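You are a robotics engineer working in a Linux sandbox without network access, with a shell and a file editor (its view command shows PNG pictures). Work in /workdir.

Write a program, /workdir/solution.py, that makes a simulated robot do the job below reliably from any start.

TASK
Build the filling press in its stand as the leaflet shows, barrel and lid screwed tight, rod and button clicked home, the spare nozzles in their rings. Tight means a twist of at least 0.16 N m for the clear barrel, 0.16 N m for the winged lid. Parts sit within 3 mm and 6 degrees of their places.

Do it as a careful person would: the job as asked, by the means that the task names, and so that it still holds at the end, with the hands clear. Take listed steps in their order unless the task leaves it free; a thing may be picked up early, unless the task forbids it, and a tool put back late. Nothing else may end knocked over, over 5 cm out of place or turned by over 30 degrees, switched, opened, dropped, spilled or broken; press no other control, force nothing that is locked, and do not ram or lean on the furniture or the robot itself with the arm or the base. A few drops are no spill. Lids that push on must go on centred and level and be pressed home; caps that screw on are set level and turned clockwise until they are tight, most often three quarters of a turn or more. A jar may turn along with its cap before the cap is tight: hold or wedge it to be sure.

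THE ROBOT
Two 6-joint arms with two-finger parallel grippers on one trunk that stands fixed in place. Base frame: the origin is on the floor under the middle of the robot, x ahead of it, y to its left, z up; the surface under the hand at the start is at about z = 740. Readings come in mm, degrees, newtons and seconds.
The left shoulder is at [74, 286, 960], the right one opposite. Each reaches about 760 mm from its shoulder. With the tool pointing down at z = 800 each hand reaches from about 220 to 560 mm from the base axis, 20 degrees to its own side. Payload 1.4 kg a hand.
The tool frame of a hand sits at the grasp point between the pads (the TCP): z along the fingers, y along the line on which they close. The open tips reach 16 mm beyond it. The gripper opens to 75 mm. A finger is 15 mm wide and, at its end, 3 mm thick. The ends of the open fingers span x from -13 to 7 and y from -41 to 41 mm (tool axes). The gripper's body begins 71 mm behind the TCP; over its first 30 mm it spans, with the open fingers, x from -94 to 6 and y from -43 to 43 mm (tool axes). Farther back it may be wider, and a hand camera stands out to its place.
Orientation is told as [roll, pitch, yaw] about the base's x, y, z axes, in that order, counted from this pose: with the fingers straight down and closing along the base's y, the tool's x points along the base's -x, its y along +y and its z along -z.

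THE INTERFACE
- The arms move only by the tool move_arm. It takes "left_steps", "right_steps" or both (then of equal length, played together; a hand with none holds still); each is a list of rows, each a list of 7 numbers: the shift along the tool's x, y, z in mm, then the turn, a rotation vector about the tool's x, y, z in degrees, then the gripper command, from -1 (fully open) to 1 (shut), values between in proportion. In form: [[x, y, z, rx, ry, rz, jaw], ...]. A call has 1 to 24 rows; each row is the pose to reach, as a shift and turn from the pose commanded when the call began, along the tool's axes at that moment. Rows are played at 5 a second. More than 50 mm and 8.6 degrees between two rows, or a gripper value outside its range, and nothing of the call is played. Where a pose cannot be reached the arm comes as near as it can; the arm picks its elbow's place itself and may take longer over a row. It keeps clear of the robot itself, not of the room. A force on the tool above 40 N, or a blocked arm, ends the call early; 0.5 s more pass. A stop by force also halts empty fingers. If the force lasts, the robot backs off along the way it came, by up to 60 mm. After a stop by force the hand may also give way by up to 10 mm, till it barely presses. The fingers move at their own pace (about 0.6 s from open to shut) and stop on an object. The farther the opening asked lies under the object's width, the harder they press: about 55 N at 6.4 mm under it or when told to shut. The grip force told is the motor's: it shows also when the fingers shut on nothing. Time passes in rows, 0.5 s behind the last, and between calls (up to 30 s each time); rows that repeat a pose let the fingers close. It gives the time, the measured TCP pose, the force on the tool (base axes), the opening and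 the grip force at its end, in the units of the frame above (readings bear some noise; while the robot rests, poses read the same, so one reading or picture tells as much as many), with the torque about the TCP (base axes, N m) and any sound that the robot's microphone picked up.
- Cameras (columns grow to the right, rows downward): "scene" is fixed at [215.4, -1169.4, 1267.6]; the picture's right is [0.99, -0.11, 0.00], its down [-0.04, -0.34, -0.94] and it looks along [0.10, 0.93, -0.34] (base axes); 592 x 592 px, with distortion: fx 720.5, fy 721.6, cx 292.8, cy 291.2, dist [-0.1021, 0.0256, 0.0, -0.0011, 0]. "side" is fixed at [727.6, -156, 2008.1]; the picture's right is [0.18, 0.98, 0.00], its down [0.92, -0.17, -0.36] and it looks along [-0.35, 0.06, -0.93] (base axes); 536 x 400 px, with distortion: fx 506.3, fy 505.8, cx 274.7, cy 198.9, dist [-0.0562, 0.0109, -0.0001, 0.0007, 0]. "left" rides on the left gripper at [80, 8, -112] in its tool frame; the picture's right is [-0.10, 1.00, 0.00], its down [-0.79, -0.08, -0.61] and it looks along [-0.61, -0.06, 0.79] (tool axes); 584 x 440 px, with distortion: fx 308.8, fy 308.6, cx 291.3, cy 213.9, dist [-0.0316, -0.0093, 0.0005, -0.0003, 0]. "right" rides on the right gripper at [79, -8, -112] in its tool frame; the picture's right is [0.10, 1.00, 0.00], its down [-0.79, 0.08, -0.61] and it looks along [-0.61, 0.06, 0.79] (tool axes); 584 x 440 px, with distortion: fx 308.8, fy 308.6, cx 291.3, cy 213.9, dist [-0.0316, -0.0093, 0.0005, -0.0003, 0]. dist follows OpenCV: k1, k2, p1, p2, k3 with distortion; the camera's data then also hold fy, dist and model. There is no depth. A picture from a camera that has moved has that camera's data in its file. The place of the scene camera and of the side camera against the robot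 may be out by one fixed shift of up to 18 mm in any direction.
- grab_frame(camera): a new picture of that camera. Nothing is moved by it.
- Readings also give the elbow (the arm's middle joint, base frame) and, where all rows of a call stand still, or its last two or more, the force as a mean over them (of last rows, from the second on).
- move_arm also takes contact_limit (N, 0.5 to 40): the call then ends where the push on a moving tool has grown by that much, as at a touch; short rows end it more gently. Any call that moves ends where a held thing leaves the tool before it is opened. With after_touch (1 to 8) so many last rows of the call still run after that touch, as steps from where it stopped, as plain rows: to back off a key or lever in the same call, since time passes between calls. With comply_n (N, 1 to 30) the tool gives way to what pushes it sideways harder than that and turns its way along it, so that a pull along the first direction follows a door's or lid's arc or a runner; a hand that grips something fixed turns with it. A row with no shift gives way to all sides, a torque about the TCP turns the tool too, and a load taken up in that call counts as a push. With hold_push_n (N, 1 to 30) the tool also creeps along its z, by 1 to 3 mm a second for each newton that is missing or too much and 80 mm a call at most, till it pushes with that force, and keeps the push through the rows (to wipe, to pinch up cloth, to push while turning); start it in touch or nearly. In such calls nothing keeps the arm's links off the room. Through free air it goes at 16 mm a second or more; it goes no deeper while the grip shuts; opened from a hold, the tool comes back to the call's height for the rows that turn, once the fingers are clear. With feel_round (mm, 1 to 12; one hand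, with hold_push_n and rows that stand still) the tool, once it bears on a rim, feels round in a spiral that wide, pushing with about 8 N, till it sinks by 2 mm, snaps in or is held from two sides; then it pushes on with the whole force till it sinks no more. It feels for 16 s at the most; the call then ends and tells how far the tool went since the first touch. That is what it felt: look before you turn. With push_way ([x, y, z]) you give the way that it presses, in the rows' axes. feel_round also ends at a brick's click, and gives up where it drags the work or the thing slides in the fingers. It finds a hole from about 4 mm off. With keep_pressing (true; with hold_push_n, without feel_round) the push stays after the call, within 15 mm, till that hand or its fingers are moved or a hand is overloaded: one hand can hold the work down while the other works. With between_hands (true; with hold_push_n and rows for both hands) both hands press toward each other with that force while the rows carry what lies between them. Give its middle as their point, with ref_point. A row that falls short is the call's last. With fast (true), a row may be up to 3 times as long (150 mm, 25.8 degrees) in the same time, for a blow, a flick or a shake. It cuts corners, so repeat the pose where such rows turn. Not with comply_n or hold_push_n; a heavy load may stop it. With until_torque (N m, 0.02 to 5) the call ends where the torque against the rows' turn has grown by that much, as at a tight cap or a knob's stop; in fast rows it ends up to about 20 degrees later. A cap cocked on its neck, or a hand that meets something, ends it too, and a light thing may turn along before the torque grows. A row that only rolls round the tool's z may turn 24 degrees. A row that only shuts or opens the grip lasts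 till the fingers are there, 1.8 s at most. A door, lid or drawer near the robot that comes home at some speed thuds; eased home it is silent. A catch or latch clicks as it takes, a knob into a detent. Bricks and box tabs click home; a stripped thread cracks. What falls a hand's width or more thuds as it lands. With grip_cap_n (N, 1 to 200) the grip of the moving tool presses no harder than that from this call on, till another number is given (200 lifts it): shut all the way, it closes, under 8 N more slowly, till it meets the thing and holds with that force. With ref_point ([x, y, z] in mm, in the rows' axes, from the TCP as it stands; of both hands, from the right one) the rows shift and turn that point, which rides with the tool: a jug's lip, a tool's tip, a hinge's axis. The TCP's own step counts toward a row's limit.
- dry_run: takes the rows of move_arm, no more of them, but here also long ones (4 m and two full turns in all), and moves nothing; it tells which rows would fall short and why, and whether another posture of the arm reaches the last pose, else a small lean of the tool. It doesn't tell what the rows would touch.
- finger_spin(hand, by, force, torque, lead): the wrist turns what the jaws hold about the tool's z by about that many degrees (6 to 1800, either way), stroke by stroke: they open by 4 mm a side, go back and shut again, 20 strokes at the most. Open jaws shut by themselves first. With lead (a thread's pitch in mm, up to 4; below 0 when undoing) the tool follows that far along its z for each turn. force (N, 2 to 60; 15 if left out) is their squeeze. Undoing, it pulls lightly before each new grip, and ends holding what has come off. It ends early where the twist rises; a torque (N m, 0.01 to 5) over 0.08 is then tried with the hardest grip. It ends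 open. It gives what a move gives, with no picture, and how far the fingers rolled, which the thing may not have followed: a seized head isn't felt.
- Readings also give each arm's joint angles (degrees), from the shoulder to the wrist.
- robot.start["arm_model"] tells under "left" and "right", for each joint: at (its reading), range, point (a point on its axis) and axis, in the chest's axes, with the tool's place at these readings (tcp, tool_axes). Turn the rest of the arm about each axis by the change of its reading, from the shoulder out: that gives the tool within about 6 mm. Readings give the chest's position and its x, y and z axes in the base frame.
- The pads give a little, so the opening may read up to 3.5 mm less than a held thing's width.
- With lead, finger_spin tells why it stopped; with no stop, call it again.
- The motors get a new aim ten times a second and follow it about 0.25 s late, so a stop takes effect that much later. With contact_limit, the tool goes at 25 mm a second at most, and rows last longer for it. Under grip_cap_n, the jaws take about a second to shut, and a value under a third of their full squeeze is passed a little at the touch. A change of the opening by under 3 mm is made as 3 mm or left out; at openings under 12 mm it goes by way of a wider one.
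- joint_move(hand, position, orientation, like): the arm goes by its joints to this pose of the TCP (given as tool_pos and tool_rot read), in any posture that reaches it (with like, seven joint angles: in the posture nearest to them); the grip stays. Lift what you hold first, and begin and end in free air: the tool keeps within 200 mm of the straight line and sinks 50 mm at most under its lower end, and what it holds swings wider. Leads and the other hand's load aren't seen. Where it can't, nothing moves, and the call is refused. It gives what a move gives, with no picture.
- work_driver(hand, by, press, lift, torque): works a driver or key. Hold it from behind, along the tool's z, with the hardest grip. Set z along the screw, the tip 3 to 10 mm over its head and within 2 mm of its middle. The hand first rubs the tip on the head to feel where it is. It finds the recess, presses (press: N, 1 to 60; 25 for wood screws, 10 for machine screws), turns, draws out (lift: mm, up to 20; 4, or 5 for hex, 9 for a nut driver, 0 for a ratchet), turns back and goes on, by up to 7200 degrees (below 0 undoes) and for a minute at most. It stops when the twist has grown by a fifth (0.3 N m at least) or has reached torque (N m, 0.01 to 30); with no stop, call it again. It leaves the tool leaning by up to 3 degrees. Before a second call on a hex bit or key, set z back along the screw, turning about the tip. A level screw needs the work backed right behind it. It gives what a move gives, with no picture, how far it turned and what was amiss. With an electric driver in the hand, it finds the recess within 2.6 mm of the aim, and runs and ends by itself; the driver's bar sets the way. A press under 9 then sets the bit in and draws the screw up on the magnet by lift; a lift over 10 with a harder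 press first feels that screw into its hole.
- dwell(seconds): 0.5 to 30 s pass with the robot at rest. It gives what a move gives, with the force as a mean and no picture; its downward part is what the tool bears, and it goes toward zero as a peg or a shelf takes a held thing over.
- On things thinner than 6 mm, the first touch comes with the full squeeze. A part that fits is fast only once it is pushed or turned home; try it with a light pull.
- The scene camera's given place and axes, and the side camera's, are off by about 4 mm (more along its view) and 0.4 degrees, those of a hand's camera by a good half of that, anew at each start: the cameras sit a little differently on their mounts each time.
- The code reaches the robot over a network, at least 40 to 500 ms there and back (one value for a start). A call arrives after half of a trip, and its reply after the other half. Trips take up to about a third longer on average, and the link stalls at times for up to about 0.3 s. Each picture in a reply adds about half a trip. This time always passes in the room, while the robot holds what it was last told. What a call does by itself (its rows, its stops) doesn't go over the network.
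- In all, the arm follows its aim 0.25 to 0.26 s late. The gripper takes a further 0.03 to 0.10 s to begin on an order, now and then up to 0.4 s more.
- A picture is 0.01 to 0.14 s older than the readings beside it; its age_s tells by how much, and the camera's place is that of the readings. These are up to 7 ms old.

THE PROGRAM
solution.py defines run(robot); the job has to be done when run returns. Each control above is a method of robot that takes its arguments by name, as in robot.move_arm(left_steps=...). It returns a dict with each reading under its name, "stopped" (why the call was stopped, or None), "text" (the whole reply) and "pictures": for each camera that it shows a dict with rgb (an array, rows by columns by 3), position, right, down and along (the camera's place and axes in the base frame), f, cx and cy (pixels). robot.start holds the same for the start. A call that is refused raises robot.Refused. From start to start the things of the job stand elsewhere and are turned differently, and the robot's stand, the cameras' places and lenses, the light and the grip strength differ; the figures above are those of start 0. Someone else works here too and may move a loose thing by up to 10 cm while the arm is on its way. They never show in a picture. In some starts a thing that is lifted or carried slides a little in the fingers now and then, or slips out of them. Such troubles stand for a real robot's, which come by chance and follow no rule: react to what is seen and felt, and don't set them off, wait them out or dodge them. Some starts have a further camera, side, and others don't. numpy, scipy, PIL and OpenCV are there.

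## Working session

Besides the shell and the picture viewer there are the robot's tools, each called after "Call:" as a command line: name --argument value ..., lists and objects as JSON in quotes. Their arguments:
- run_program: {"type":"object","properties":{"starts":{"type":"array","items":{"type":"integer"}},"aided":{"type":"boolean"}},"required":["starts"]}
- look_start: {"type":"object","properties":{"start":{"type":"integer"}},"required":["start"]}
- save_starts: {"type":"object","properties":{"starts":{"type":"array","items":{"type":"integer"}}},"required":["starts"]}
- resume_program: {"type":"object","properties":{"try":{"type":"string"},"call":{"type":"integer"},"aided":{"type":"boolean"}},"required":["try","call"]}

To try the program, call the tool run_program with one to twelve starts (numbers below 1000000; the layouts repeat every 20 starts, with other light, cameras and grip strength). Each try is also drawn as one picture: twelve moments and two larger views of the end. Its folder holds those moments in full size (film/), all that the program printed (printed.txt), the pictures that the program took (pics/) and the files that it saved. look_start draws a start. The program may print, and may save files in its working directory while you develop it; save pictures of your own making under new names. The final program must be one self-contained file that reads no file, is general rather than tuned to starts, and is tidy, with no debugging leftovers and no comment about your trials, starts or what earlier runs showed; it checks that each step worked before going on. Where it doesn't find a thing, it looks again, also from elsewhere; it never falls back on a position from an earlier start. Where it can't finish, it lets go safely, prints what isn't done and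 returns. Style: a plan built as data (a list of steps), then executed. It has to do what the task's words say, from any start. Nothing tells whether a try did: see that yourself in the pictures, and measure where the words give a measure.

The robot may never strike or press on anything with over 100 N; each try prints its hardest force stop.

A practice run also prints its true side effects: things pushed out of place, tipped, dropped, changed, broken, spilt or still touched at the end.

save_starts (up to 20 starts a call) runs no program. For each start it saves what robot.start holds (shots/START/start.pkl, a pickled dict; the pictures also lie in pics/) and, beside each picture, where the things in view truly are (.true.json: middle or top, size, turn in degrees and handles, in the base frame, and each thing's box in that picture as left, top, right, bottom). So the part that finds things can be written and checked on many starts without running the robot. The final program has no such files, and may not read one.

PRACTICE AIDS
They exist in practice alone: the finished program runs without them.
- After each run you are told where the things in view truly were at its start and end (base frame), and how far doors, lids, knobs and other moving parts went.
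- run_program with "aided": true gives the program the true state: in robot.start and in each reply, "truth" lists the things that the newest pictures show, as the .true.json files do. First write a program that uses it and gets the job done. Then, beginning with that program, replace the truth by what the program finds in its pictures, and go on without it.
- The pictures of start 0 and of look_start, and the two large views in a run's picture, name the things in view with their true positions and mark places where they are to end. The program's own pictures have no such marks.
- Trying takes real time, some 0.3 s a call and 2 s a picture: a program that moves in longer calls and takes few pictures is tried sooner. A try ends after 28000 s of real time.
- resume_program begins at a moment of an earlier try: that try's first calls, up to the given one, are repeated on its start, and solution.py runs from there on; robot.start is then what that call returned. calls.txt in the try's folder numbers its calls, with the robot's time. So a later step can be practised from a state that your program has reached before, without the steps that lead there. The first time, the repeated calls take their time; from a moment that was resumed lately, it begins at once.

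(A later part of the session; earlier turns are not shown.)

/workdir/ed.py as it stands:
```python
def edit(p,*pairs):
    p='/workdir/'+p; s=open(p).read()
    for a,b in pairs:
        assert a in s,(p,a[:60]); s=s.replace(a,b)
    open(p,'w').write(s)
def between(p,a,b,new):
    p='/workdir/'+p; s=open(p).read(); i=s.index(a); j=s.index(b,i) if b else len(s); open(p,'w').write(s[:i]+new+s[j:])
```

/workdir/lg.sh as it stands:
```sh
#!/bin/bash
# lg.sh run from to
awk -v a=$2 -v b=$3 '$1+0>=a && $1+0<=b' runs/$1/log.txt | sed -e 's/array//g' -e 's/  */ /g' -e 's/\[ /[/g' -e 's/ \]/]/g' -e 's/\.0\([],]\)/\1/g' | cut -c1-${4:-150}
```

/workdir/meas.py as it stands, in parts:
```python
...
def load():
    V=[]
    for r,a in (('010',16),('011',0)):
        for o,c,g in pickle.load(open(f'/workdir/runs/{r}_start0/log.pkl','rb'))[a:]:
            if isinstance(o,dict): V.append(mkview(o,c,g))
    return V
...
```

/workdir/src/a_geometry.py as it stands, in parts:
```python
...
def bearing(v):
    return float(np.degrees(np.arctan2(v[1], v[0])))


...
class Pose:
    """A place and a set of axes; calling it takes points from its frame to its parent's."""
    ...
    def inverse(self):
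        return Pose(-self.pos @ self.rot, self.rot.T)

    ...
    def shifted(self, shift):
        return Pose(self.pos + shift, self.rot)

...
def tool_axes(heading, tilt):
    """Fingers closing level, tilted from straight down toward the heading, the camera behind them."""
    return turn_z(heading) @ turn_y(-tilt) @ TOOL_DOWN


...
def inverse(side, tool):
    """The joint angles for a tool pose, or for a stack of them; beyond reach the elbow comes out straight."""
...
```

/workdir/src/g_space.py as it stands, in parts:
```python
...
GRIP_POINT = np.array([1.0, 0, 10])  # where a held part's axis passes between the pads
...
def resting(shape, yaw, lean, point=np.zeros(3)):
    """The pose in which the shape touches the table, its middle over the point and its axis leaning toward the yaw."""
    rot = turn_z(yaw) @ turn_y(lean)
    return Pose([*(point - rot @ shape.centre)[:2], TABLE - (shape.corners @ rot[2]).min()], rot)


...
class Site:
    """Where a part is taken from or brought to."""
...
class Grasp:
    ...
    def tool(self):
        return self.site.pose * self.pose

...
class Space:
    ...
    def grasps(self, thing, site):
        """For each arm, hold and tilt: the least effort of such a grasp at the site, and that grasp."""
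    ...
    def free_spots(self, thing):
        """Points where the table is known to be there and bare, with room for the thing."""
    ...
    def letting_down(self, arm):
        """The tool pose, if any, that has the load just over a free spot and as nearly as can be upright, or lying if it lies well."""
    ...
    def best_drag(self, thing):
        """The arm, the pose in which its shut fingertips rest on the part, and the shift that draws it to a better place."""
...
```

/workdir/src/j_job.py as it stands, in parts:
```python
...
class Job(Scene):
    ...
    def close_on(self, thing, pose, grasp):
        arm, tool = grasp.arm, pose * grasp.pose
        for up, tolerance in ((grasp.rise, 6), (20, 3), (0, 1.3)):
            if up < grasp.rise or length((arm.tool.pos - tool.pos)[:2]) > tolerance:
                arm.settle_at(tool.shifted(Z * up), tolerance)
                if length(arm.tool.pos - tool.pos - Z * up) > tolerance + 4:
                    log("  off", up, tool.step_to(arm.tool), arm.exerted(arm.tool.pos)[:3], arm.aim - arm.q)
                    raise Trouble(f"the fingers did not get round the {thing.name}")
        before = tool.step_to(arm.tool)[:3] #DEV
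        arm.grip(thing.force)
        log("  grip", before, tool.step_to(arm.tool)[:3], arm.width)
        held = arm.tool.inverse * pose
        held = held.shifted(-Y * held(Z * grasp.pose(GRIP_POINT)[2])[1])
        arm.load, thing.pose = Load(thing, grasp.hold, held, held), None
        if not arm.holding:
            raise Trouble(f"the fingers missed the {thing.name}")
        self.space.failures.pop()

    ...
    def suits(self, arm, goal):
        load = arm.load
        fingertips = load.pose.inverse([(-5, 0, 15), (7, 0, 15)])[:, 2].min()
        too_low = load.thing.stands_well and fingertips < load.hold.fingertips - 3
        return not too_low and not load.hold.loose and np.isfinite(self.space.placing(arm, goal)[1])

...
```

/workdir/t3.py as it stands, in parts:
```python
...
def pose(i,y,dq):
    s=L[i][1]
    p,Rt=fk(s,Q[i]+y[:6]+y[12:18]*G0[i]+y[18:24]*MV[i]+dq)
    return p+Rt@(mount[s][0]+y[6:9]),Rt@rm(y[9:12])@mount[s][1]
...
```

```bash
cd /workdir && cat src/g_space.py
```

```text
# ---------------------------------------------------------------- keeping clear, and choosing grasps

GRIP_POINT = np.array([1.0, 0, 10])  # where a held part's axis passes between the pads
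FINGERTIP = np.array([1.0, 0, 15])
FINGER_BALLS = np.array([(x, r, z, r) for z, r, xs in ((13.5, 1.8, (-3.5, 1, 5.5)), (5, 2.6, (-8, -2, 4.5)), (-8, 4, (-17, -7, 3)),
                                                       (-22, 6.5, (-26, -12, 1)), (-38, 10, (-35, -18, -2)), (-55, 13, (-45, -24, -4)))
                         for x in xs])
BODY_BALLS = np.array([(x, y, -84, 23) for x in (-76, -44, -12) for y in (-28, 0, 28)] +
                      [(-44, 0, -120, 45), (-44, 0, -166, 48), (20, 0, -115, 18), (50, 0, -115, 18), (80, 0, -112, 28)])
TRUNK = [box((-300, 168), (-600, 600), (0, 872)),
         *[prism([(arm_base(side) + turn_z(a)[:, 0] * 72)[:2] for a in range(15, 360, 30)], 0, 1000) for side in SIDES]]
OTHER_ARM = {side: box((0, 420), (-s * 330, -s * 700), (960, 1400)) for side, s in SIDES.items()}
TILTS = (-75, -60, -45, -30, -15, 0, 8, 15, 22, 30, 37, 45, 52, 60, 70, 90)
REGRASP_EFFORT = 2.0
DRAG = 80.0
JOINT_RESERVE, JOINT_SPARE = np.array([8, 8, 2, 1.5, 9, 3]), np.array([8, 8, 36, 10, 12, 8])


def stack(poses):
    return Pose([p.pos for p in poses], [p.rot for p in poses])


def column(points):
    """The room that the points take up, down to below the table."""
    return Hull(np.r_[points, points * [1, 1, 0]])


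def hand_balls(opening, load=None):
    """Rows of centre and radius, in the tool's frame, that cover the hand and what it holds."""
    balls = [BODY_BALLS, *[(FINGER_BALLS + [0, opening / 2, 0, 0]) * [1, s, 1, 1] for s in (-1, 1)]]
    if load:
        corners, middle = load.thing.shape.corners, load.thing.shape.centre[2]
        points = np.concatenate([corners + (middle - corners[:, 2:]) * Z * k for k in (0, 0.35, 0.7)])
        balls.append(np.c_[load.pose(points), np.zeros(len(points))])
    return np.concatenate(balls)


def clearance(tools, balls, obstacles, fingertips_low=False, floor=TABLE):
    """For each of a stack of tool poses, the least distance from the obstacles and the floor."""
    points = tools.pos[:, None] + balls[:, :3] @ tools.rot.transpose(0, 2, 1)
    gaps = points[..., 2] - floor + fingertips_low * np.select([balls[:, 2] > -10, balls[:, 0] < -60], [30, -8])
    low, high = points.min((0, 1)) - 70, points.max((0, 1)) + 70
    for hull in obstacles:
        if (hull.corners.max(0) > low).all() and (hull.corners.min(0) < high).all():
            gaps = np.minimum(gaps, hull.distance(points))
    return (gaps - balls[:, 3]).min(1)


def reach_effort(arm, tools, spare):
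    """How awkward each of a stack of tool poses is for the joints; infinite out of reach."""
    q = inverse(arm.side, tools) - arm.calibration.joint_error(arm.side, np.array([0, 35, 70, 50, 90, 0.0]))
    margins = joint_margins(q)
    effort = 3 * np.exp(-np.maximum(margins, 0) / 6).sum(-1) + ((q[..., 4] - 90) / 50) ** 2 + (q[..., 5] / 120) ** 2
    effort += 8 * spare * (np.clip(1 - (margins - JOINT_RESERVE) / JOINT_SPARE, 0, 1) ** 2).sum(-1)
    return np.where((margins > JOINT_RESERVE).all(-1), effort, np.inf)


def pose_effort(arm, tools, rise, balls, obstacles, spare, least_gap):
    """The same with the way up from each pose, and with how near the hand comes to the obstacles."""
    effort = np.maximum(reach_effort(arm, tools, spare), reach_effort(arm, tools.shifted(Z * rise), spare))
    within = np.isfinite(effort)
    if within.any():
        tools = Pose(tools.pos[within], tools.rot[within])
        gap, from_trunk = clearance(tools, balls, obstacles, fingertips_low=True), clearance(tools, balls, TRUNK, floor=0)
        effort[within] += np.where(gap > least_gap, 5 * np.exp(-gap.clip(least_gap) / 5) + 4 * np.exp(-abs(from_trunk) / 12), np.inf)
    return effort


def route(arm, goal, obstacles):
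    """Joint angles to pass through on a clear way to the goal, over the things and if need be nearer to the shoulder."""
    balls = hand_balls(arm.width, arm.load)

    def gaps(qs):
        return clearance(stack([arm.calibration.tool(arm.side, q) for q in qs]), balls, obstacles)

    def retreats(q):
        tool = arm.calibration.tool(arm.side, q)
        inward = unit((arm_base(arm.side) - tool.pos) * [1, 1, 0])
        options = [arm.reading_for(tool.shifted(Z * up + inward * back)) for up in (40, 80, 130, 180) for back in (0, 0.5 * up, -0.4 * up)]
        options += [q - [0, angle, 0, 0, 0, 0] for angle in (6, 12, 20, 30)]
        return [q, *np.clip(options, JOINT_MIN + 3, JOINT_MAX - 3)]

    def clear(first, last, *least):
        way = [first, *arm.between(first, last, 15)]
        return (gaps(way) > np.linspace(*least, len(way))).all()

    for wanted in (25.0, 10.0, 5.0):
        ends = []
        for q, gap in zip((arm.q, goal), gaps([arm.q, goal])):
            least = min(gap - 3, wanted)
            ends.append([via for via in retreats(q) if gaps([via])[0] > wanted and clear(q, via, least, least)])
        pairs = sorted(itertools.product(*ends), key=lambda p: length(p[0] - arm.q) + length(p[1] - p[0]) + length(goal - p[1]))
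        for first, last in pairs:
            if clear(first, last, wanted - 3, wanted - 3):
                return [first, last, goal]
    raise Trouble(f"the {arm.side} arm finds no clear way")


def grasp_pose(hold, spin, tilt):
    """The tool's pose on a part."""
    axes = tool_axes(spin, tilt)
    below = -min((axes @ (np.array([x, 0, 15.0]) - GRIP_POINT))[2] for x in (-5, 7))
    return Pose(Z * hold.fingertips, turn_x(180 * hold.from_below)) * Pose(Z * below - axes @ GRIP_POINT, axes)


@functools.cache
def grasp_poses(hold, spins):
    return stack([grasp_pose(hold, spin, tilt) for tilt in TILTS for spin in spins])


def upright(pose):
    return pose.axis[2] > 0.9


def end_for_end(shape, pose):
    return pose * Pose(Z * shape.high[2], turn_y(180))


def resting(shape, yaw, lean, point=np.zeros(3)):
    """The pose in which the shape touches the table, its middle over the point and its axis leaning toward the yaw."""
    rot = turn_z(yaw) @ turn_y(lean)
    return Pose([*(point - rot @ shape.centre)[:2], TABLE - (shape.corners @ rot[2]).min()], rot)


def settled(thing, pose):
    """The nearest pose in which the thing rests on the table."""
    lean = min(thing.leans, key=lambda lean: abs(angle_between(pose.axis, Z) - lean))
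    yaw = bearing(pose.axis) if lean % 180 else pose.yaw + lean
    return resting(thing.shape, yaw, lean, pose(thing.shape.centre))


@dataclass
class Load:
    thing: Thing
    hold: Hold
    pose: Pose     # in the tool's frame
    gripped: Pose  # the same as the fingers took it, or after it last slid


@dataclass
class Site:
    """Where a part is taken from or brought to."""
    pose: Pose
    rise: float = 50.0    # how far the hand comes and goes straight up
    touching: tuple = ()  # things that the fingers may come close to
    play: float = 20.0    # how much wider than the part the fingers open
    lean_effort: float = 0.5
    turn_step: int = 360  # the part may come there turned by any multiple of this
    swing: tuple = (0,)   # the clockwise turns that the hand must be able to give it there
    askew_effort: float = 0.0  # for any turn but a half or a whole one

    def opening(self, hold):
        return min(hold.width + min(self.play, hold.play), OPEN)

    @property
    def turns(self):
        return np.arange(0, 360, self.turn_step)

    def weigh(self, efforts):
        """For each of the turns, which run along the last axis: the greatest effort within the swing about it."""
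        steps = range(min(self.swing) // self.turn_step, max(self.swing) // self.turn_step + 1)
        return np.max([np.roll(efforts, k, -1) for k in steps], 0) + self.askew_effort * (self.turns % 180 > 0)


@dataclass
class Grasp:
    arm: Arm
    hold: Hold
    pose: Pose  # of the tool, in the part's frame
    site: Site

    @property
    def tool(self):
        return self.site.pose * self.pose

    @property
    def rise(self):
        return max(self.site.rise, self.hold.rise)

    @property
    def opening(self):
        return self.site.opening(self.hold)


def placings(load, site):
    """The tool poses that have the load at the site."""
    turns = site.turns if upright(site.pose) else [-bearing(load.pose.rot[1, [1, 0]] * [1, -1]) + half for half in (0, 180)]
    return [site.pose * Pose(rot=turn_z(turn)) * load.pose.inverse for turn in turns]


def nearest_placing(arm, site):
    return min(placings(arm.load, site), key=lambda tool: length(tool.step_to(arm.tool)[3:]))


class Space:
    """What stands on the table, and how the hands get at it."""

    def __init__(self, things, arms):
        self.things, self.arms, self.rooms = things, arms, {}
        self.leaflets, self.known_table = [], None
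        self.failures = []  # the grasps that did not work
        self.beyond = box((0, 1000), (-1000, 1000), (0, TABLE + 120))

    def note_table(self):
        """The table is known wherever a thing of the kit has stood. To the left of that, other people's things may stand."""
        points = [t.pose(t.shape.corners) for t in self.things.values() if t.pose]
        if self.known_table:
            points.append(self.known_table.corners[self.known_table.hull.vertices])
        self.known_table = column(np.concatenate(points))
        self.beyond = box((0, 1000), (self.known_table.corners[:, 1].max() + 45, 1000), (0, TABLE + 110))

    def room(self, thing):
        if self.rooms.get(thing, [None])[0] is not thing.pose:
            self.rooms[thing] = thing.pose, [column(thing.pose(solid.corners)) for solid in thing.shape.solids]
        return self.rooms[thing][1]

    def obstacles(self, arm=None, without=()):
        hulls = [*TRUNK, self.beyond, *self.leaflets] + [h for t in self.things.values() if t.pose and t not in without for h in self.room(t)]
        return hulls + [OTHER_ARM[arm.side]] if arm else hulls

    def efforts(self, arm, thing, hold, tools, site, spare=True):
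        """How awkward each of a stack of tool poses at the site is; spare leaves room for what a closer look may change."""
        balls, obstacles = hand_balls(site.opening(hold)), self.obstacles(arm, (thing, *site.touching))
        effort = pose_effort(arm, tools, max(site.rise, hold.rise), balls, obstacles, spare, -1.5 if hold.loose else 2.0 * spare)
        lean = np.degrees(np.arccos(np.clip(-tools.rot[:, 2, 2], -1, 1)))
        blind = bool(site.touching) & (tools.rot[:, 2, 0] > 0.2)  # leaning this way, the load hides its hole from the camera
        failed = sum((np.linalg.norm(tools.pos - grasp.tool.pos, axis=1) < 40) & ((tools.rot * grasp.tool.rot).sum((1, 2)) > 2.75)
                     for grasp in self.failures if grasp.arm is arm)
        return effort + site.lean_effort * (lean / 30) ** 2 + hold.effort + 4 * blind + 3 * failed

    def grasps(self, thing, site):
        """For each arm, hold and tilt: the least effort of such a grasp at the site, and that grasp."""
        efforts, grasps = [], []
        for arm, hold in itertools.product(self.arms.values(), thing.holds):
            spins = hold.spins if abs(site.pose.axis[2]) > 0.9 else (0, 180)
            turned, index = np.unique(np.add.outer(spins, site.turns).ravel() % 360, return_inverse=True)
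            effort = self.efforts(arm, thing, hold, site.pose * grasp_poses(hold, tuple(turned)), site).reshape(len(TILTS), -1)
            effort = site.weigh(effort[:, index.reshape(len(spins), -1)]).min(2)
            poses = grasp_poses(hold, spins)
            efforts += list(effort.min(1) + (0 if spins[0] in hold.spins else np.inf))
            grasps += [Grasp(arm, hold, Pose(poses.pos[k], poses.rot[k]), site)
                       for k in effort.argmin(1) + np.arange(len(TILTS)) * len(spins)]
        return np.array(efforts), grasps

    def free_spots(self, thing):
        """Points where the table is known to be there and bare, with room for the thing."""
        points = grid(400, 25) + [450, 0, TABLE]
        points = points[self.known_table.distance(points - Z * 50) < -10]
        gaps = np.min([hull.distance(points - Z * 50) for hull in self.obstacles(without=[thing])], 0)
        spots = []
        for k in np.argsort(-gaps)[:(gaps > thing.shape.high[0] + 18).sum()]:
            if all(length(points[k] - spot) > 55 for spot, _ in spots):
                spots.append((points[k], gaps[k]))
        return spots

    def waysides(self, thing):
        """Sites where the thing can be put down for a new grasp, upright or lying."""
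        sites = []
        for k, (spot, gap) in enumerate(self.free_spots(thing)):
            if thing.stands_well:
                sites.append(Site(resting(thing.shape, 37 * k, 0, spot), turn_step=thing.period or 15))
            if thing.lies_well and gap > thing.shape.radius + 10:
                sites += [Site(resting(thing.shape, 37 * k + yaw, thing.lying_lean, spot)) for yaw in (0, 120, 240)]
        return sites

    def next_carry(self, thing, goal):
        """The grasp and the destination of the first carry on the easiest way to the goal, if there is a way."""
        ends = [thing.pose] if thing.top_known else [thing.pose, end_for_end(thing.shape, thing.pose)]
        takes = [self.grasps(thing, Site(pose)) for pose in ends]
        take = np.array([efforts for efforts, _ in takes])
        sites, leave = [goal], self.grasps(thing, goal)[0][None]
        onward = leave
        if (take + leave).min() > leave.min() + REGRASP_EFFORT:
            sites += self.waysides(thing)
            leave = np.array([self.grasps(thing, site)[0] for site in sites])
            for _ in range(2):
                remaining = (leave + onward.min(0)).min(1) + REGRASP_EFFORT
                onward = leave + np.r_[0, remaining[1:]][:, None]
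        total = take + onward.min(0)
        if np.isinf(total.min()):
            return None, None
        end, kind = np.unravel_index(total.argmin(), total.shape)
        return takes[end][1][kind], sites[onward[:, kind].argmin()]

    def placing(self, arm, site):
        """The best tool pose that has the arm's load at the site, and its effort."""
        tools = placings(arm.load, site)
        efforts = site.weigh(self.efforts(arm, arm.load.thing, arm.load.hold, stack(tools), site, spare=False))
        return tools[efforts.argmin()], efforts.min()

    def best_stroke(self, thing, site, turn, firm):
        """The grasp in which a seated part can best be given a clockwise turn; firm asks for its first hold."""
        spins, best = tuple(range(0, 360, 15)), (0, None)
        steps = int(np.sign(turn)) * np.arange(min(int(abs(turn) / 15) + 2, 14))
        for arm, hold in itertools.product(self.arms.values(), thing.holds):
            efforts = self.efforts(arm, thing, hold, site.pose * grasp_poses(hold, spins), site).reshape(len(TILTS), -1)
            for (tilt, effort), spin in itertools.product(zip(TILTS, efforts), hold.spins):
                ahead = effort[(spin // 15 - steps) % len(spins)]
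                ahead = ahead[np.cumprod(np.isfinite(ahead)) > 0]
                merit = (1 / (6 + ahead[1:] + 100 * firm * hold.effort)).sum() * (1 if arm.parked else 1.3) / (10 + ahead[:1].sum())
                if merit > best[0] and tilt >= 0 and not hold.from_below:
                    best = merit, Grasp(arm, hold, grasp_pose(hold, spin, tilt), site)
        return best[1]

    # ------------------------------------------------------------ parts that no proper grasp suits

    def loose_grasps(self, thing):
        """Pinches in any heading, the easiest first; a part that cannot be taken lying is pinched so that the hand can tip it up."""
        corners, middle = thing.pose(thing.shape.corners), thing.pose(thing.shape.centre)
        options = []
        for arm, heading, bank in itertools.product(self.arms.values(), range(0, 360, 15), (0, -10, 10, -20, 20)):
            way = turn_z(heading)[:, 1]
            across = (corners - middle) @ way
            hold = Hold(round(np.ptp(across)), round(max(middle[2] - TABLE - 10, 4)), play=14, loose=True)
            if hold.width < OPEN - 10:
                raised = TABLE + abs(np.radians(bank)) * (hold.width + hold.play) / 2
                foot = Pose([*(middle + way * (across.max() + across.min()) / 2)[:2], raised], turn_z(heading) @ turn_x(bank))
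                tools = foot * grasp_poses(hold, (0,))
                efforts = self.efforts(arm, thing, hold, tools, Site(foot, lean_effort=0.1)) + (hold.width + abs(bank)) / 3
                if not thing.lies_well:
                    efforts += [min(angle_between(rotation(way * (tilt - end)) @ thing.pose.axis, Z) for end in range(-55, 56, 22)) / 3
                                for tilt in TILTS]
                options += [(effort, Grasp(arm, hold, thing.pose.inverse * Pose(pos, rot), Site(thing.pose)))
                            for effort, pos, rot in zip(efforts, tools.pos, tools.rot) if np.isfinite(effort)]
        return [grasp for _, grasp in sorted(options, key=lambda option: option[0])]

    def letting_down(self, arm):
        """The tool pose, if any, that has the load just over a free spot and as nearly as can be upright, or lying if it lies well."""
        thing, held = arm.load.thing, arm.load.pose
        axes = np.array([tool_axes(heading, tilt) for tilt in range(-75, 76, 5) for heading in range(0, 360, 30)])
        amiss = abs(np.degrees(np.arccos(np.clip(axes[:, 2] @ held.axis, -1, 1))) - (thing.lying_lean if thing.lies_well else 0))
        feet = np.c_[(axes @ held(thing.shape.centre))[:, :2], (axes[:, 2] @ held(thing.shape.corners).T).min(1)]
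        best = np.inf, None
        for (spot, gap), drop in itertools.product(self.free_spots(thing)[:8], (2, 10, 18)):
            tools = Pose(spot + Z * drop - feet, axes)
            efforts = self.efforts(arm, thing, arm.load.hold, tools, Site(Pose(spot), lean_effort=0.3), spare=False)
            efforts += amiss / (12 if thing.lies_well else 3) + drop / 4 + 200 / gap
            if efforts.min() < best[0]:
                best = efforts.min(), Pose(tools.pos[efforts.argmin()], axes[efforts.argmin()])
        return best[1]

    def best_drag(self, thing):
        """The arm, the pose in which its shut fingertips rest on the part, and the shift that draws it to a better place."""
        corners, middle = thing.pose(thing.shape.corners), thing.pose(thing.shape.centre)
        others, best = self.obstacles(without=[thing]), (np.inf, None)
        axes = np.array([tool_axes(heading, tilt) @ turn_z(roll) for heading in range(0, 360, 10)
                         for tilt in range(0, 66, 5) for roll in (-90, 0, 90)])
        for arm, heading in itertools.product(self.arms.values(), range(0, 360, 20)):
            way = turn_z(heading)[:, 0]
            gaps = [min(hull.distance(corners + way * far).min() for hull in others) for far in np.linspace(0, DRAG, 6)]
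            end = middle + way * DRAG
            if min(gaps) < min(gaps[0], 8) - 1 or self.known_table.distance(end * [1, 1, 0] + Z * (TABLE - 50)) > 0:
                continue
            point = np.r_[(middle + way * 0.6 * thing.shape.high[1])[:2], corners[:, 2].max()]
            tools = Pose(point - axes @ FINGERTIP, axes)
            efforts = np.maximum(*(self.efforts(arm, thing, Hold(0, 0, play=0), tools.shifted(way * far), Site(thing.pose, 35))
                                   for far in (0, DRAG)))
            efforts += abs(length((end - arm_base(arm.side))[:2]) - 400) / 5 - min(gaps[-1], 50) / 5
            if efforts.min() < best[0]:
                best = efforts.min(), (arm, Pose(tools.pos[efforts.argmin()], axes[efforts.argmin()]), way * DRAG)
        return best[1]
```

```bash
cd /workdir && cat src/f_arm.py; sed -n 280,305p src/j_job.py
```

```text
# ---------------------------------------------------------------- moving an arm

OPEN = 75.0
PARKED = {side: inverse(side, Pose([270, 450 * s, 1000], tool_axes(0, 0))) for side, s in SIDES.items()}


class Trouble(Exception):
    """A step did not go as it should."""


class Blocked(Trouble):
    """The arm stayed far behind its aim."""


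class Arm:
    """One arm. Its aims are joint angles in the terms of its readings; its poses are the true ones."""
    LEAD = np.array([0.1, 0.45, 0.35, 0.2, 0.2, 0.2])  # how far friction keeps a moving joint behind its aim
    FRICTION = np.array([0.15, 0.45, 0.55, 0.3, 0.2, 0.25])  # the spread of that lag at rest
    ROW_TURN, ROWS = 6.0, 24

    def __init__(self, robot, side, calibration):
        self.robot, self.side, self.calibration = robot, side, calibration
        self.opening, self.load, self.heard = OPEN, None, ""
        self.note(robot.start)
        self.aim = self.q

    def note(self, reply):
        self.q = inverse(self.side, read_pose(reply, self.side))
        self.width = reply[f"{self.side}_grip_width"]
        self.heard += str(reply.get("heard") or "")
        self.reply = reply

    @property
    def tool(self):
        return self.calibration.tool(self.side, self.q)

    @property
    def parked(self):
        return length(self.q - PARKED[self.side]) < 5

    @property
    def holding(self):
        if self.load is None or self.load.hold.loose:
            return self.load is not None and self.width > 5
        return abs(self.width - self.load.hold.width + 1) < 4

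    @property
    def clicked(self):
        return "snap" in self.heard or "click" in self.heard

    def reading_for(self, tool):
        return self.calibration.reading_for(self.side, tool)

    def reaches(self, tool):
        return joint_margins(self.reading_for(tool)).min() > 1

    def take_aim(self):
        """Makes the robot's commanded pose known again; the hand must be in free air."""
        tool = forward(self.side, self.aim)
        turn = Rotation.from_matrix(tool.rot @ TOOL_DOWN).as_euler("xyz", degrees=True)
        with contextlib.suppress(self.robot.Refused):
            self.note(self.robot.joint_move(hand=self.side, position=tool.pos.tolist(), orientation=turn.tolist(),
                                            like=np.insert(self.aim, 2, 0).tolist()))

    def between(self, first, last, pace):
        """Joint angles on the way from first to last, at most pace mm of the tool's way apart; less with the elbow nearly straight."""
        pace = min(pace, max(min(first[2], last[2]) - 10, 12))
        tools = [forward(self.side, q) for q in np.linspace(first, last, 5)]
        steps = np.array([a.step_to(b) for a, b in zip(tools, tools[1:])]).reshape(-1, 2, 3)
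        count = int(np.ceil(4 * (np.linalg.norm(steps, axis=2) / [pace, self.ROW_TURN]).max()))
        return list(np.linspace(first, last, max(count, 1) + 1)[1:])

    def rows(self, aims, opening):
        steps = [forward(self.side, self.aim).inverse * forward(self.side, q) for q in aims]
        rows = [[*step.pos, *rotation_vector(step.rot), 1 - 2 * opening / OPEN] for step in steps]
        return {f"{self.side}_steps": np.array(rows).tolist()}

    def play(self, aims, pace=35.0, **options):
        aims = [q for first, last in zip([self.aim, *aims], aims) for q in self.between(first, last, pace)]
        for part in np.array_split(aims, np.ceil(len(aims) / self.ROWS)):
            reply = self.robot.move_arm(**self.rows(part, self.opening), **options)
            self.note(reply)
            fault = reply["stopped"] or ("out of reach" in reply["text"] and "out of reach")
            self.aim = self.q if fault else part[-1]
            if fault:
                raise (Blocked if "blocked" in fault else Trouble)(f"the {self.side} arm did not get there: {fault}")

    def press(self, aims):
        """Plays aims that lie beyond what the tool bears on; the push alone may count as a block."""
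        with contextlib.suppress(Blocked):
            self.play(aims)

    def may_descend(self, tool, rise, opening):
        """Whether the robot would let the hand come down to this pose: it keeps clear of its own body."""
        aims = [*np.linspace(self.aim, self.reading_for(tool.shifted(Z * rise)), 8)[1:], self.reading_for(tool)]
        return "body" not in self.robot.dry_run(**self.rows(aims, opening))["text"]

    def move_to(self, tool, pace=12.0):
        """Goes straight to the pose, ever more slowly, aiming past it by as much as friction holds the joints back."""
        start, goal = self.tool, self.reading_for(tool)
        step = start.step_to(tool)
        count = int(1.5 * max(length(step[:3]) / pace, length(step[3:]) / 4)) + 1
        shares = 1 - np.linspace(1, 0, count + 1)[1:] ** 1.7
        lead = self.LEAD * np.clip((goal - self.q) / 0.15, -1, 1)
        self.play([self.reading_for(start.moved(step * share)) + lead for share in shares] + [goal + lead])

    def settle_at(self, tool, tolerance=1.0):
        for share in (1, 1, 1.5, 2.5, 2.5):
            self.move_to(tool)
            if length(self.tool.pos - tool.pos) < tolerance * share:
                break

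    def torque_map(self, q, point):
        """The matrix that gives the joint torques for a force at the point and a torque."""
        _, points, axes = arm_chain(self.side, q + self.calibration.joint_error(self.side, q))
        return np.c_[np.cross(axes, point - points) / 1000, axes]

    def pressing_aim(self, tool, point, force):
        """The aim at which the soft joints make the tool, held at this pose, exert the force at the point."""
        q = self.reading_for(tool)
        return q + (1 / JOINT_STIFFNESS + self.calibration.sag(self.side)) * (self.torque_map(q, point)[:, :3] @ force)

    def drift(self, tool, point):
        """How far the tool strays sideways for each newton of a downward push that meets nothing."""
        return length((self.calibration.tool(self.side, self.pressing_aim(tool, point, -Z)).pos - tool.pos)[:2])

    def exerted(self, point, expected=np.zeros(3)):
        """The likeliest force at the point, and torque about it, that explain the joints' lag behind their aims."""
        torques = self.torque_map(self.q, point)
        expected, spread = np.r_[expected, 0, 0, 0], np.diag(np.square([2, 2, 3, 0.15, 0.15, 1]))
        friction = np.diag(np.square(self.FRICTION * JOINT_STIFFNESS))
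        surplus = JOINT_STIFFNESS * (self.aim - self.q) - torques @ expected
        return expected + spread @ torques.T @ np.linalg.solve(torques @ spread @ torques.T + friction, surplus)

    def loaded_tool(self):
        """The tool's pose while it presses on something."""
        bent = self.calibration.sag(self.side) * JOINT_STIFFNESS * (self.aim - self.q)
        return self.calibration.tool(self.side, self.q - bent)

    def open_to(self, opening):
        self.opening = min(opening, OPEN)
        for _ in range(3):
            self.play([self.aim] * 2)
            if self.width > self.opening - 4:
                break

    def grip(self, force):
        self.opening = 0.0
        for _ in range(3):
            self.play([self.q] * 3, grip_cap_n=force)
            if self.reply[f"{self.side}_grip_force"] > 12:
                break

    def look(self):
        self.note(self.robot.dwell(seconds=0.5))
        picture = self.robot.grab_frame(camera=self.side)["pictures"][self.side]
        camera = self.calibration.camera(self.side, self.q)[0]
        held = [(self.load.thing.shape, self.tool * self.load.pose)] if self.load else []
        return View(picture, self.side, self.q, camera, gripper_shapes(self.tool, self.width) + held)


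            if height() > level:
                touch(tool, rim)
            if height() > rim + 6 or not gets_below(level):
                return None
        if seat.rims:
            tool = tool.shifted(np.clip(arm.loaded_tool().pos - tool.pos, -2, 2) * [1, 1, 0])
        if seat.drops:
            arm.settle_at(tool.shifted(Z * min(seat.rests + 12, height())))
            arm.move_to(tool.shifted(Z * seat.rests), pace=4)
        else:
            self.push(arm, LIGHT_PUSH)
            if height() > seat.rests + 4.5 and gets_below(seat.rests + 4.5):
                self.push(arm, LIGHT_PUSH)
        report(arm, place, "down")
        if seat.trial and height() > seat.rests / 2:
            self.feel(arm, arm.loaded_tool(), place(Z * height()), seat, 2, 0, 0)
            self.push(arm, FIRM_PUSH)
            report(arm, place, "shaken down")
        return height() if height() < seat.rests + 4.5 else None

    def feel(self, arm, tool, point, seat, lean, drag, radius):
        """Rocks the load round under a light push, drawing it the way that hooks its lowest edge behind the rim."""
        angles = np.arange(0, 541, 30)
        push = np.clip(MOST_DRIFT / arm.drift(tool, point), LIGHT_PUSH / 2, LIGHT_PUSH) if seat.drops else LIGHT_PUSH
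        aims = []
        for angle, share in zip(angles, np.minimum(1, np.minimum(angles, angles[-1] - angles) / 90)):
```

```bash
cd /workdir && cat > e59.py <<'EOF'
from ed import *
edit('src/g_space.py',
 ("FINGERTIP = np.array([1.0, 0, 15])\n", "FINGERTIP, FINGER_ENDS = np.array([1.0, 0, 15]), np.array([(-5.0, 0, 15), (7, 0, 15)])\n"),
 ("    below = -min((axes @ (np.array([x, 0, 15.0]) - GRIP_POINT))[2] for x in (-5, 7))\n", "    below = -((FINGER_ENDS - GRIP_POINT) @ axes[2]).min()\n"))
edit('src/j_job.py',
 ("        arm, tool = grasp.arm, pose * grasp.pose\n        for up, tolerance",
  "        arm, tool = grasp.arm, pose * grasp.pose\n        tool = tool.shifted(Z * max(pose(thing.shape.corners)[:, 2].min() + 1.5 - tool(FINGER_ENDS)[:, 2].min(), 0))\n        for up, tolerance"),
 ("load.pose.inverse([(-5, 0, 15), (7, 0, 15)])[:, 2].min()", "load.pose.inverse(FINGER_ENDS)[:, 2].min()"))
EOF
python3 e59.py; cat x_drop2.py; cat x_job.py | head -80; ./lg.sh 061_start72 700 1200 170 | grep -n -E "=====|TROUBLE|take |find|grip|locate|let down|N " | head -60
```

```text
import random
LIMIT=2300
DROP_P=0.4
_get=Spy.__getattr__
def _getattr(self,n):
    g=_get(self,n)
    if n!='move_arm': return g
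    def h(**k):
        j=JOB; arm=j and j.holder
        if 'rng' not in self.__dict__: self.rng=random.Random(round(self.start['left_tool_pos'][0]*10+self.start['pictures']['left']['f']*100)); self.dropped=set()
        if arm and f'{arm.side}_steps' in k and 'grip_cap_n' not in k and arm.opening==0 and arm.load.thing.name not in self.dropped and arm.load.thing not in j.seated:
            t=arm.load.thing; rows=k[f'{arm.side}_steps']; ok=[]
            for i,row in enumerate(rows):
                pose=arm.tool*Pose(row[:3],rotation(row[3:6]))*arm.load.pose
                low=pose(t.shape.corners)[:,2].min()-TABLE
                if i and 22<low<170 and length(row[:2])+abs(row[2])>0 and length((pose.pos-(arm.tool*arm.load.pose).pos)[:2])>40 and min(x.distance(pose.pos*[1,1,0]+Z*700) for x in j.space.room(j.stand))>25 and pose.pos[0]>260: ok.append((i,low))
            if ok:
                self.dropped.add(t.name)
                if self.rng.random()<(0.8 if t.name in('rod','barrel') else DROP_P):
                    i,low=self.rng.choice(ok); jaw=1-2*min(arm.width+14,75)/75
                    g(**{f'{arm.side}_steps':rows[:i]+[[*rows[i][:6],jaw]]*min(3,24-i)}); r=dict(g(**{f'{arm.side}_steps':[[0,0,0,0,0,0,1]]*4}))
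                    r['stopped']=f'INJECTED {t.name} from {low:.0f}'; TR.clear()
                    return r
        return g(**k)
    return h
Spy.__getattr__=_getattr
import resource, pickle, time, traceback
np.set_printoptions(linewidth=200,suppress=True,precision=2)
NAMES={'press stand':'stand','drying block':'block','nozzle ring':'ring','clear barrel':'barrel','plunger rod':'rod','winged lid':'lid','thumb button':'button','piston':'piston','green nozzle':'green nozzle','pink nozzle':'pink nozzle','yellow nozzle':'yellow nozzle'}
def tpose(t):
    P=Pose([*t['centre'][:2],t['foot_top_z'][0]],turn_z(t['yaw']))
    if t['name']=='press stand': P=P*Pose([10,0,0])
    if t['tilt']>45:
        h={'clear barrel':100}.get(t['name'],38)
        P=Pose(t['centre'],turn_z(t['yaw'])@turn_y(t['tilt']))*Pose([0,0,-h/2])
    return P
LIMIT=1300
class Spy:
    def __init__(self,robot):
        global SPY; SPY=self
        self.robot=robot; self.start=robot.start; self.Refused=robot.Refused; self.truth={}; self.calls=0; self.see(robot.start)
    def see(self,r):
        for t in r.get('truth',[]) or []: self.truth[NAMES.get(t['name'],t['name'])]=t
    def __getattr__(self,n):
        f=getattr(self.robot,n)
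        def g(**k):
            if self.calls>LIMIT: raise SystemExit('too many calls')
            r=f(**k); self.calls+=1
            if n=='grab_frame': self.see(r)
            else:
                for l in r.get('text','').split('\n'):
                    if l and not l.startswith(('stops so far','left_','right_','time_s','chest','left joints','right joints')): log('   >>',l[:200])
            return r
        return g
    def tr(self,n):
        t=self.truth.get(n); return t and (t['centre'],t['foot_top_z'],t['yaw'],t['tilt'])
TR=[]
LOG=open('log.txt','w')
def packv(view): return (view.side,view.q,(view.camera.pos,view.camera.rot),[(p.pos,p.rot) for s,p in view.blockers[:3]],dict(f=view.focal[0],fy=view.focal[1],cx=view.middle[0],cy=view.middle[1],dist=view.lens),cv2.imencode('.png',view.rgb)[1])
def log(*a,view=None,items=(),survey=None):
    print(SPY.calls,*a,file=LOG,flush=True)
    snapshot()
    if a[0]=='TROUBLE':
        TR.append(str(a[1])[:30])
        if TR.count(TR[-1])>=(2 if 'nowhere' in str(a[1]) else 4): raise SystemExit('same trouble again')
    if survey is not None: pickle.dump(([packv(v) for v in survey],SPY.start if a[0]=='survey' else None,dict(SPY.truth)),open(f's{SPY.calls}.pkl','wb'))
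    if view is not None:
        pickle.dump((a[:2],view.side,view.q,(view.camera.pos,view.camera.rot),[(p.pos,p.rot) for s,p in view.blockers[:3]],dict(f=view.focal[0],fy=view.focal[1],cx=view.middle[0],cy=view.middle[1],dist=view.lens),
            cv2.imencode('.png',view.rgb)[1],[([k for k,v in globals().items() if v is s][0],p.pos,p.rot) for g,gp in items for s,p in ([(m,gp*mp) for m,mp in g.members] if isinstance(g,Group) else [(g,gp)])],dict(SPY.truth)),open(f'v{SPY.calls}_{a[0].split()[-1]}_{a[1] if isinstance(a[1],str) else ""}.pkl'.replace(' ','-'),'wb'))
def report(arm, seat, tag=''):
    part = arm.loaded_tool() * arm.load.pose
    d = seat.inverse * part
    w = arm.exerted(part.pos,-Z*3)
    log(f'   {tag} at', d.pos.round(1), 'lean', rotation_vector(turn_onto(Z, d.axis))[:2].round(1), 'yaw %.1f' % wrap(d.yaw, arm.load.thing.period or 15), 'F', w[:3].round(1))
JOB=None
_init=Job.__init__
def _i(self,robot):
    global JOB; _init(self,robot); JOB=self
Job.__init__=_i
def pp(p): return p and (p.pos,p.rot)
def snapshot():
    j=JOB
    if j is None or j.space.known_table is None: return
    pickle.dump(dict(values=j.calibration.values,mounts={s:pp(m) for s,m in j.calibration.mounts.items()},poses={n:pp(t.pose) for n,t in j.things.items()},seated={t.name:pp(p) for t,p in j.seated.items()},brought={t.name:pp(p) for t,p in j.brought.items()},to_do=list(j.to_do),top=j.things['barrel'].top_known,
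        arms={s:(a.aim,a.opening,a.load and (a.load.thing.name,tuple(vars(a.load.hold).values()),pp(a.load.pose))) for s,a in j.arms.items()},leaflets=[h.corners for h in j.space.leaflets],table=j.space.known_table.corners[j.space.known_table.hull.vertices],truth=SPY.truth),open(f'st{SPY.calls}.pkl','wb'))
_run=run
def run(robot):
    t0=time.time()
    try: _run(Spy(robot))
    except BaseException as e: log(traceback.format_exc()); print('CRASH',repr(e))
    print('calls',SPY.calls,'real',round(time.time()-t0),'cpu',round(time.process_time()),'MB',resource.getrusage(0).ru_maxrss//1000)
1:751 locate rod 24
2:751 find rod [0.62 0.47 0.41] (([361.81, 72.55, 746.05]), 90) ([355, 93, 746], [738, 754], 72, 90) lift -2
4:752 take rod right tilt -75 80 False [311.23 91.46 746.05] ('relay', ([393.42, -146.4 , 746.05]), np.False_)
6:764 grip [-0.94 -0.66 4.09] [-1.63 -0.81 5.12] 10.6
10:775 take rod right tilt 60 80 False [388.36 -147.51 746.05] to goal
12:786 grip [0.2 0.04 1.83] [-0.48 0.27 2.06] 10.9
22:811 6 N at [-0.9 1.7 -1.3] lean [0. 0.] yaw 0.0 F [-0.1 -0.1 -2.8]
23:812 10 N at [-0.7 1.6 -1.] lean [0. -0.1] yaw 0.0 F [-0.1 0. -3.]
24:813 14 N at [-0.4 2.6 -0.8] lean [-0. -0.1] yaw 0.1 F [0.1 -0.2 -3.]
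25:814 17 N at [-0.2 2. -0.9] lean [-0.1 -0.1] yaw 0.0 F [-0.1 -0.1 -3.]
26:815 20 N at [-0.1 0.7 -1.] lean [-0.1 -0.1] yaw -0.1 F [-0.2 0. -3.]
27:816 24 N at [-0.1 1.3 -1.] lean [0.2 0.] yaw 0.1 F [-0.1 0.1 -2.9]
31:826 TROUBLE the rod does not click
32:831 take rod right tilt -75 4 False [354.13 -174.39 746.05] None
34:841 grip [-0.25 -0.04 1.44] [0.05 0.03 1.73] 10.7
35:844 let down [303.12 -173.2 763.52] 15 lean 90
36:869 locate rod 6
37:869 find rod [0.6 0.51 0.5] None ([307, -160, 746], [740, 752], -57, 90) None
38:943 locate rod 24
39:943 find rod [0.63 0.46 0.39] (([299.39, -174.57, 746.05]), 90) ([307, -160, 746], [740, 752], -57, 90) lift -2
40:943 take rod right tilt -75 4 False [345.94 -147.2 746.05] None
42:951 grip [-0.17 -0.06 -0.23] [0.37 0.69 -0.16] 10.9
43:954 let down [303.67 -172.88 761.76] 15 lean 90
44:980 locate rod 6
45:980 find rod [0.69 0.48 0.46] (([302.36, -179.17, 746.05]), 90) ([309, -163, 746], [738, 754], -57, 90) lift -4
46:980 take rod right tilt -75 4 False [348.82 -151.66 746.05] None
48:988 grip [-0.18 0.77 1.] [-0.28 0.97 0.88] 10.7
49:991 let down [303.26 -198.12 762.68] 15 lean 90
50:1015 locate rod 6
51:1015 find rod [0.56 0.49 0.48] None ([305, -180, 746], [738, 754], -57, 90) None
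52:1089 locate rod 24
53:1089 find rod [0.62 0.44 0.38] (([297.63, -197.76, 746.05]), 90) ([305, -180, 746], [738, 754], -57, 90) lift -2
54:1089 take rod right tilt -75 4 False [343.96 -170.01 746.05] None
56:1098 grip [0.07 0.08 -0.12] [-0.01 0.48 -0.02] 10.7
57:1101 let down [303.21 -198.14 761.95] 15 lean 90
58:1127 locate rod 6
59:1127 find rod [0.59 0.47 0.45] None ([309, -185, 746], [739, 753], -57, 90) None
```

```bash
cd /workdir && cat > e60.py <<'EOF'
from ed import *
between('src/g_space.py', "    def letting_down(self, arm):", "    def best_drag(self, thing):", '''    def letting_down(self, arm):
        """The tool pose, if any, that has the load just over a free spot: upright, or lying so that it can be taken properly."""
        thing, held = arm.load.thing, arm.load.pose
        axes = np.array([tool_axes(heading, tilt) for tilt in range(-75, 76, 5) for heading in range(0, 360, 30)])
        amiss = abs(np.degrees(np.arccos(np.clip(axes[:, 2] @ held.axis, -1, 1))) - (thing.lying_lean if thing.lies_well else 0))
        headings = [round(bearing(axis) / 30) % 12 for axis in axes @ held.axis]
        feet = np.c_[(axes @ held(thing.shape.centre))[:, :2], (axes[:, 2] @ held(thing.shape.corners).T).min(1)]
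        best = np.inf, None
        for spot, gap in self.free_spots(thing)[:8]:
            after = amiss / 3
            if thing.lies_well:
                sites = [Site(resting(thing.shape, yaw, thing.lying_lean, spot)) for yaw in range(0, 360, 30)]
                after = amiss / 12 + np.array([min(self.grasps(thing, site)[0].min(), 15) for site in sites])[headings]
            for drop in (2, 10, 18):
                tools = Pose(spot + Z * drop - feet, axes)
                efforts = self.efforts(arm, thing, arm.load.hold, tools, Site(Pose(spot), lean_effort=0.3), spare=False)
                efforts += after + drop / 4 + 200 / gap
                if efforts.min() < best[0]:
                    best = efforts.min(), Pose(tools.pos[efforts.argmin()], axes[efforts.argmin()])
        return best[1]

''')
EOF
cat ed.py; python3 e60.py; grep -n "def best_drag" -B3 src/g_space.py; cat t21.py; ls runs/061_start72 | grep "^st" | sort -V | sed -n '95,125p' | tr '\n' ' '
```

```text
def edit(p,*pairs):
    p='/workdir/'+p; s=open(p).read()
    for a,b in pairs:
        assert a in s,(p,a[:60]); s=s.replace(a,b)
    open(p,'w').write(s)
def between(p,a,b,new):
    p='/workdir/'+p; s=open(p).read(); i=s.index(a); j=s.index(b,i) if b else len(s); open(p,'w').write(s[:i]+new+s[j:])
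345-                    best = efforts.min(), Pose(tools.pos[efforts.argmin()], axes[efforts.argmin()])
346-        return best[1]
347-
348:    def best_drag(self, thing):
from surv import *
import dev
def state(run,call=None):
    d='runs/'+run
    if call is None: call=max(int(os.path.basename(f)[2:-4]) for f in glob.glob(d+'/st*.pkl'))
    V,start,T=pickle.load(open(sorted(glob.glob(d+'/s[0-9]*.pkl'),key=lambda f:int(os.path.basename(f)[1:-4]))[0],'rb'))
    class R: pass
    r=R(); r.start=start; dev.log=lambda *a,**k:None
    j=Job(r); S=pickle.load(open(f'{d}/st{call}.pkl','rb')); P=lambda p:p and Pose(*p)
    j.calibration.values=S['values']
    for n,p in S['poses'].items(): j.things[n].pose=P(p)
    j.seated.update({j.things[n]:P(p) for n,p in S['seated'].items()})
    j.things['barrel'].top_known=S['top']
    for s,(aim,op,load) in S['arms'].items():
        a=j.arms[s]; a.aim=a.q=aim; a.opening=a.width=op
        if load: t=j.things[load[0]]; a.load=Load(t,t.holds[load[1]] if isinstance(load[1],int) else Hold(*load[1]),P(load[2]),P(load[2])); a.width=a.load.hold.width
    j.space.leaflets=[Hull(c) for c in S['leaflets']]; j.space.known_table=Hull(S['table']); j.space.note_table()
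    return j
def why(j,name):
    t=j.things[name]; site=Site(t.pose); print(name,t.pose(t.shape.centre),round(angle_between(t.pose.axis,Z)))
    for arm in j.arms.values():
      for hold in t.holds:
        spins=hold.spins if abs(site.pose.axis[2])>0.9 else (0,180)
        tools=site.pose*grasp_poses(hold,spins)
        for spare in (True,False):
            r=np.maximum(reach_effort(arm,tools,spare),reach_effort(arm,tools.shifted(Z*50),spare)); ok=np.isfinite(r)
            if ok.any():
                for play in (20,10):
                    gap=clearance(Pose(tools.pos[ok],tools.rot[ok]),hand_balls(hold.width+play),j.space.obstacles(arm,(t,)),True)
                    k=np.nonzero(ok)[0][gap.argmax()]
                    print(' ',arm.side,hold.fingertips,'spare',spare,'play',play,'reach',ok.sum(),'best gap %.1f'%gap.max(),'tilt',TILTS[k//len(spins)],'spin',spins[k%len(spins)])
if __name__=='__main__':
    j=state(sys.argv[1])
    for n in sys.argv[2:]: why(j,n.replace('_',' '))
st487.pkl st496.pkl st498.pkl st500.pkl st504.pkl st508.pkl st511.pkl st515.pkl st517.pkl st518.pkl st519.pkl st521.pkl st525.pkl st529.pkl st533.pkl st536.pkl st537.pkl st538.pkl st562.pkl st636.pkl st641.pkl st647.pkl st650.pkl st651.pkl st677.pkl st751.pkl st752.pkl st756.pkl st764.pkl st767.pkl st771.pkl 
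```

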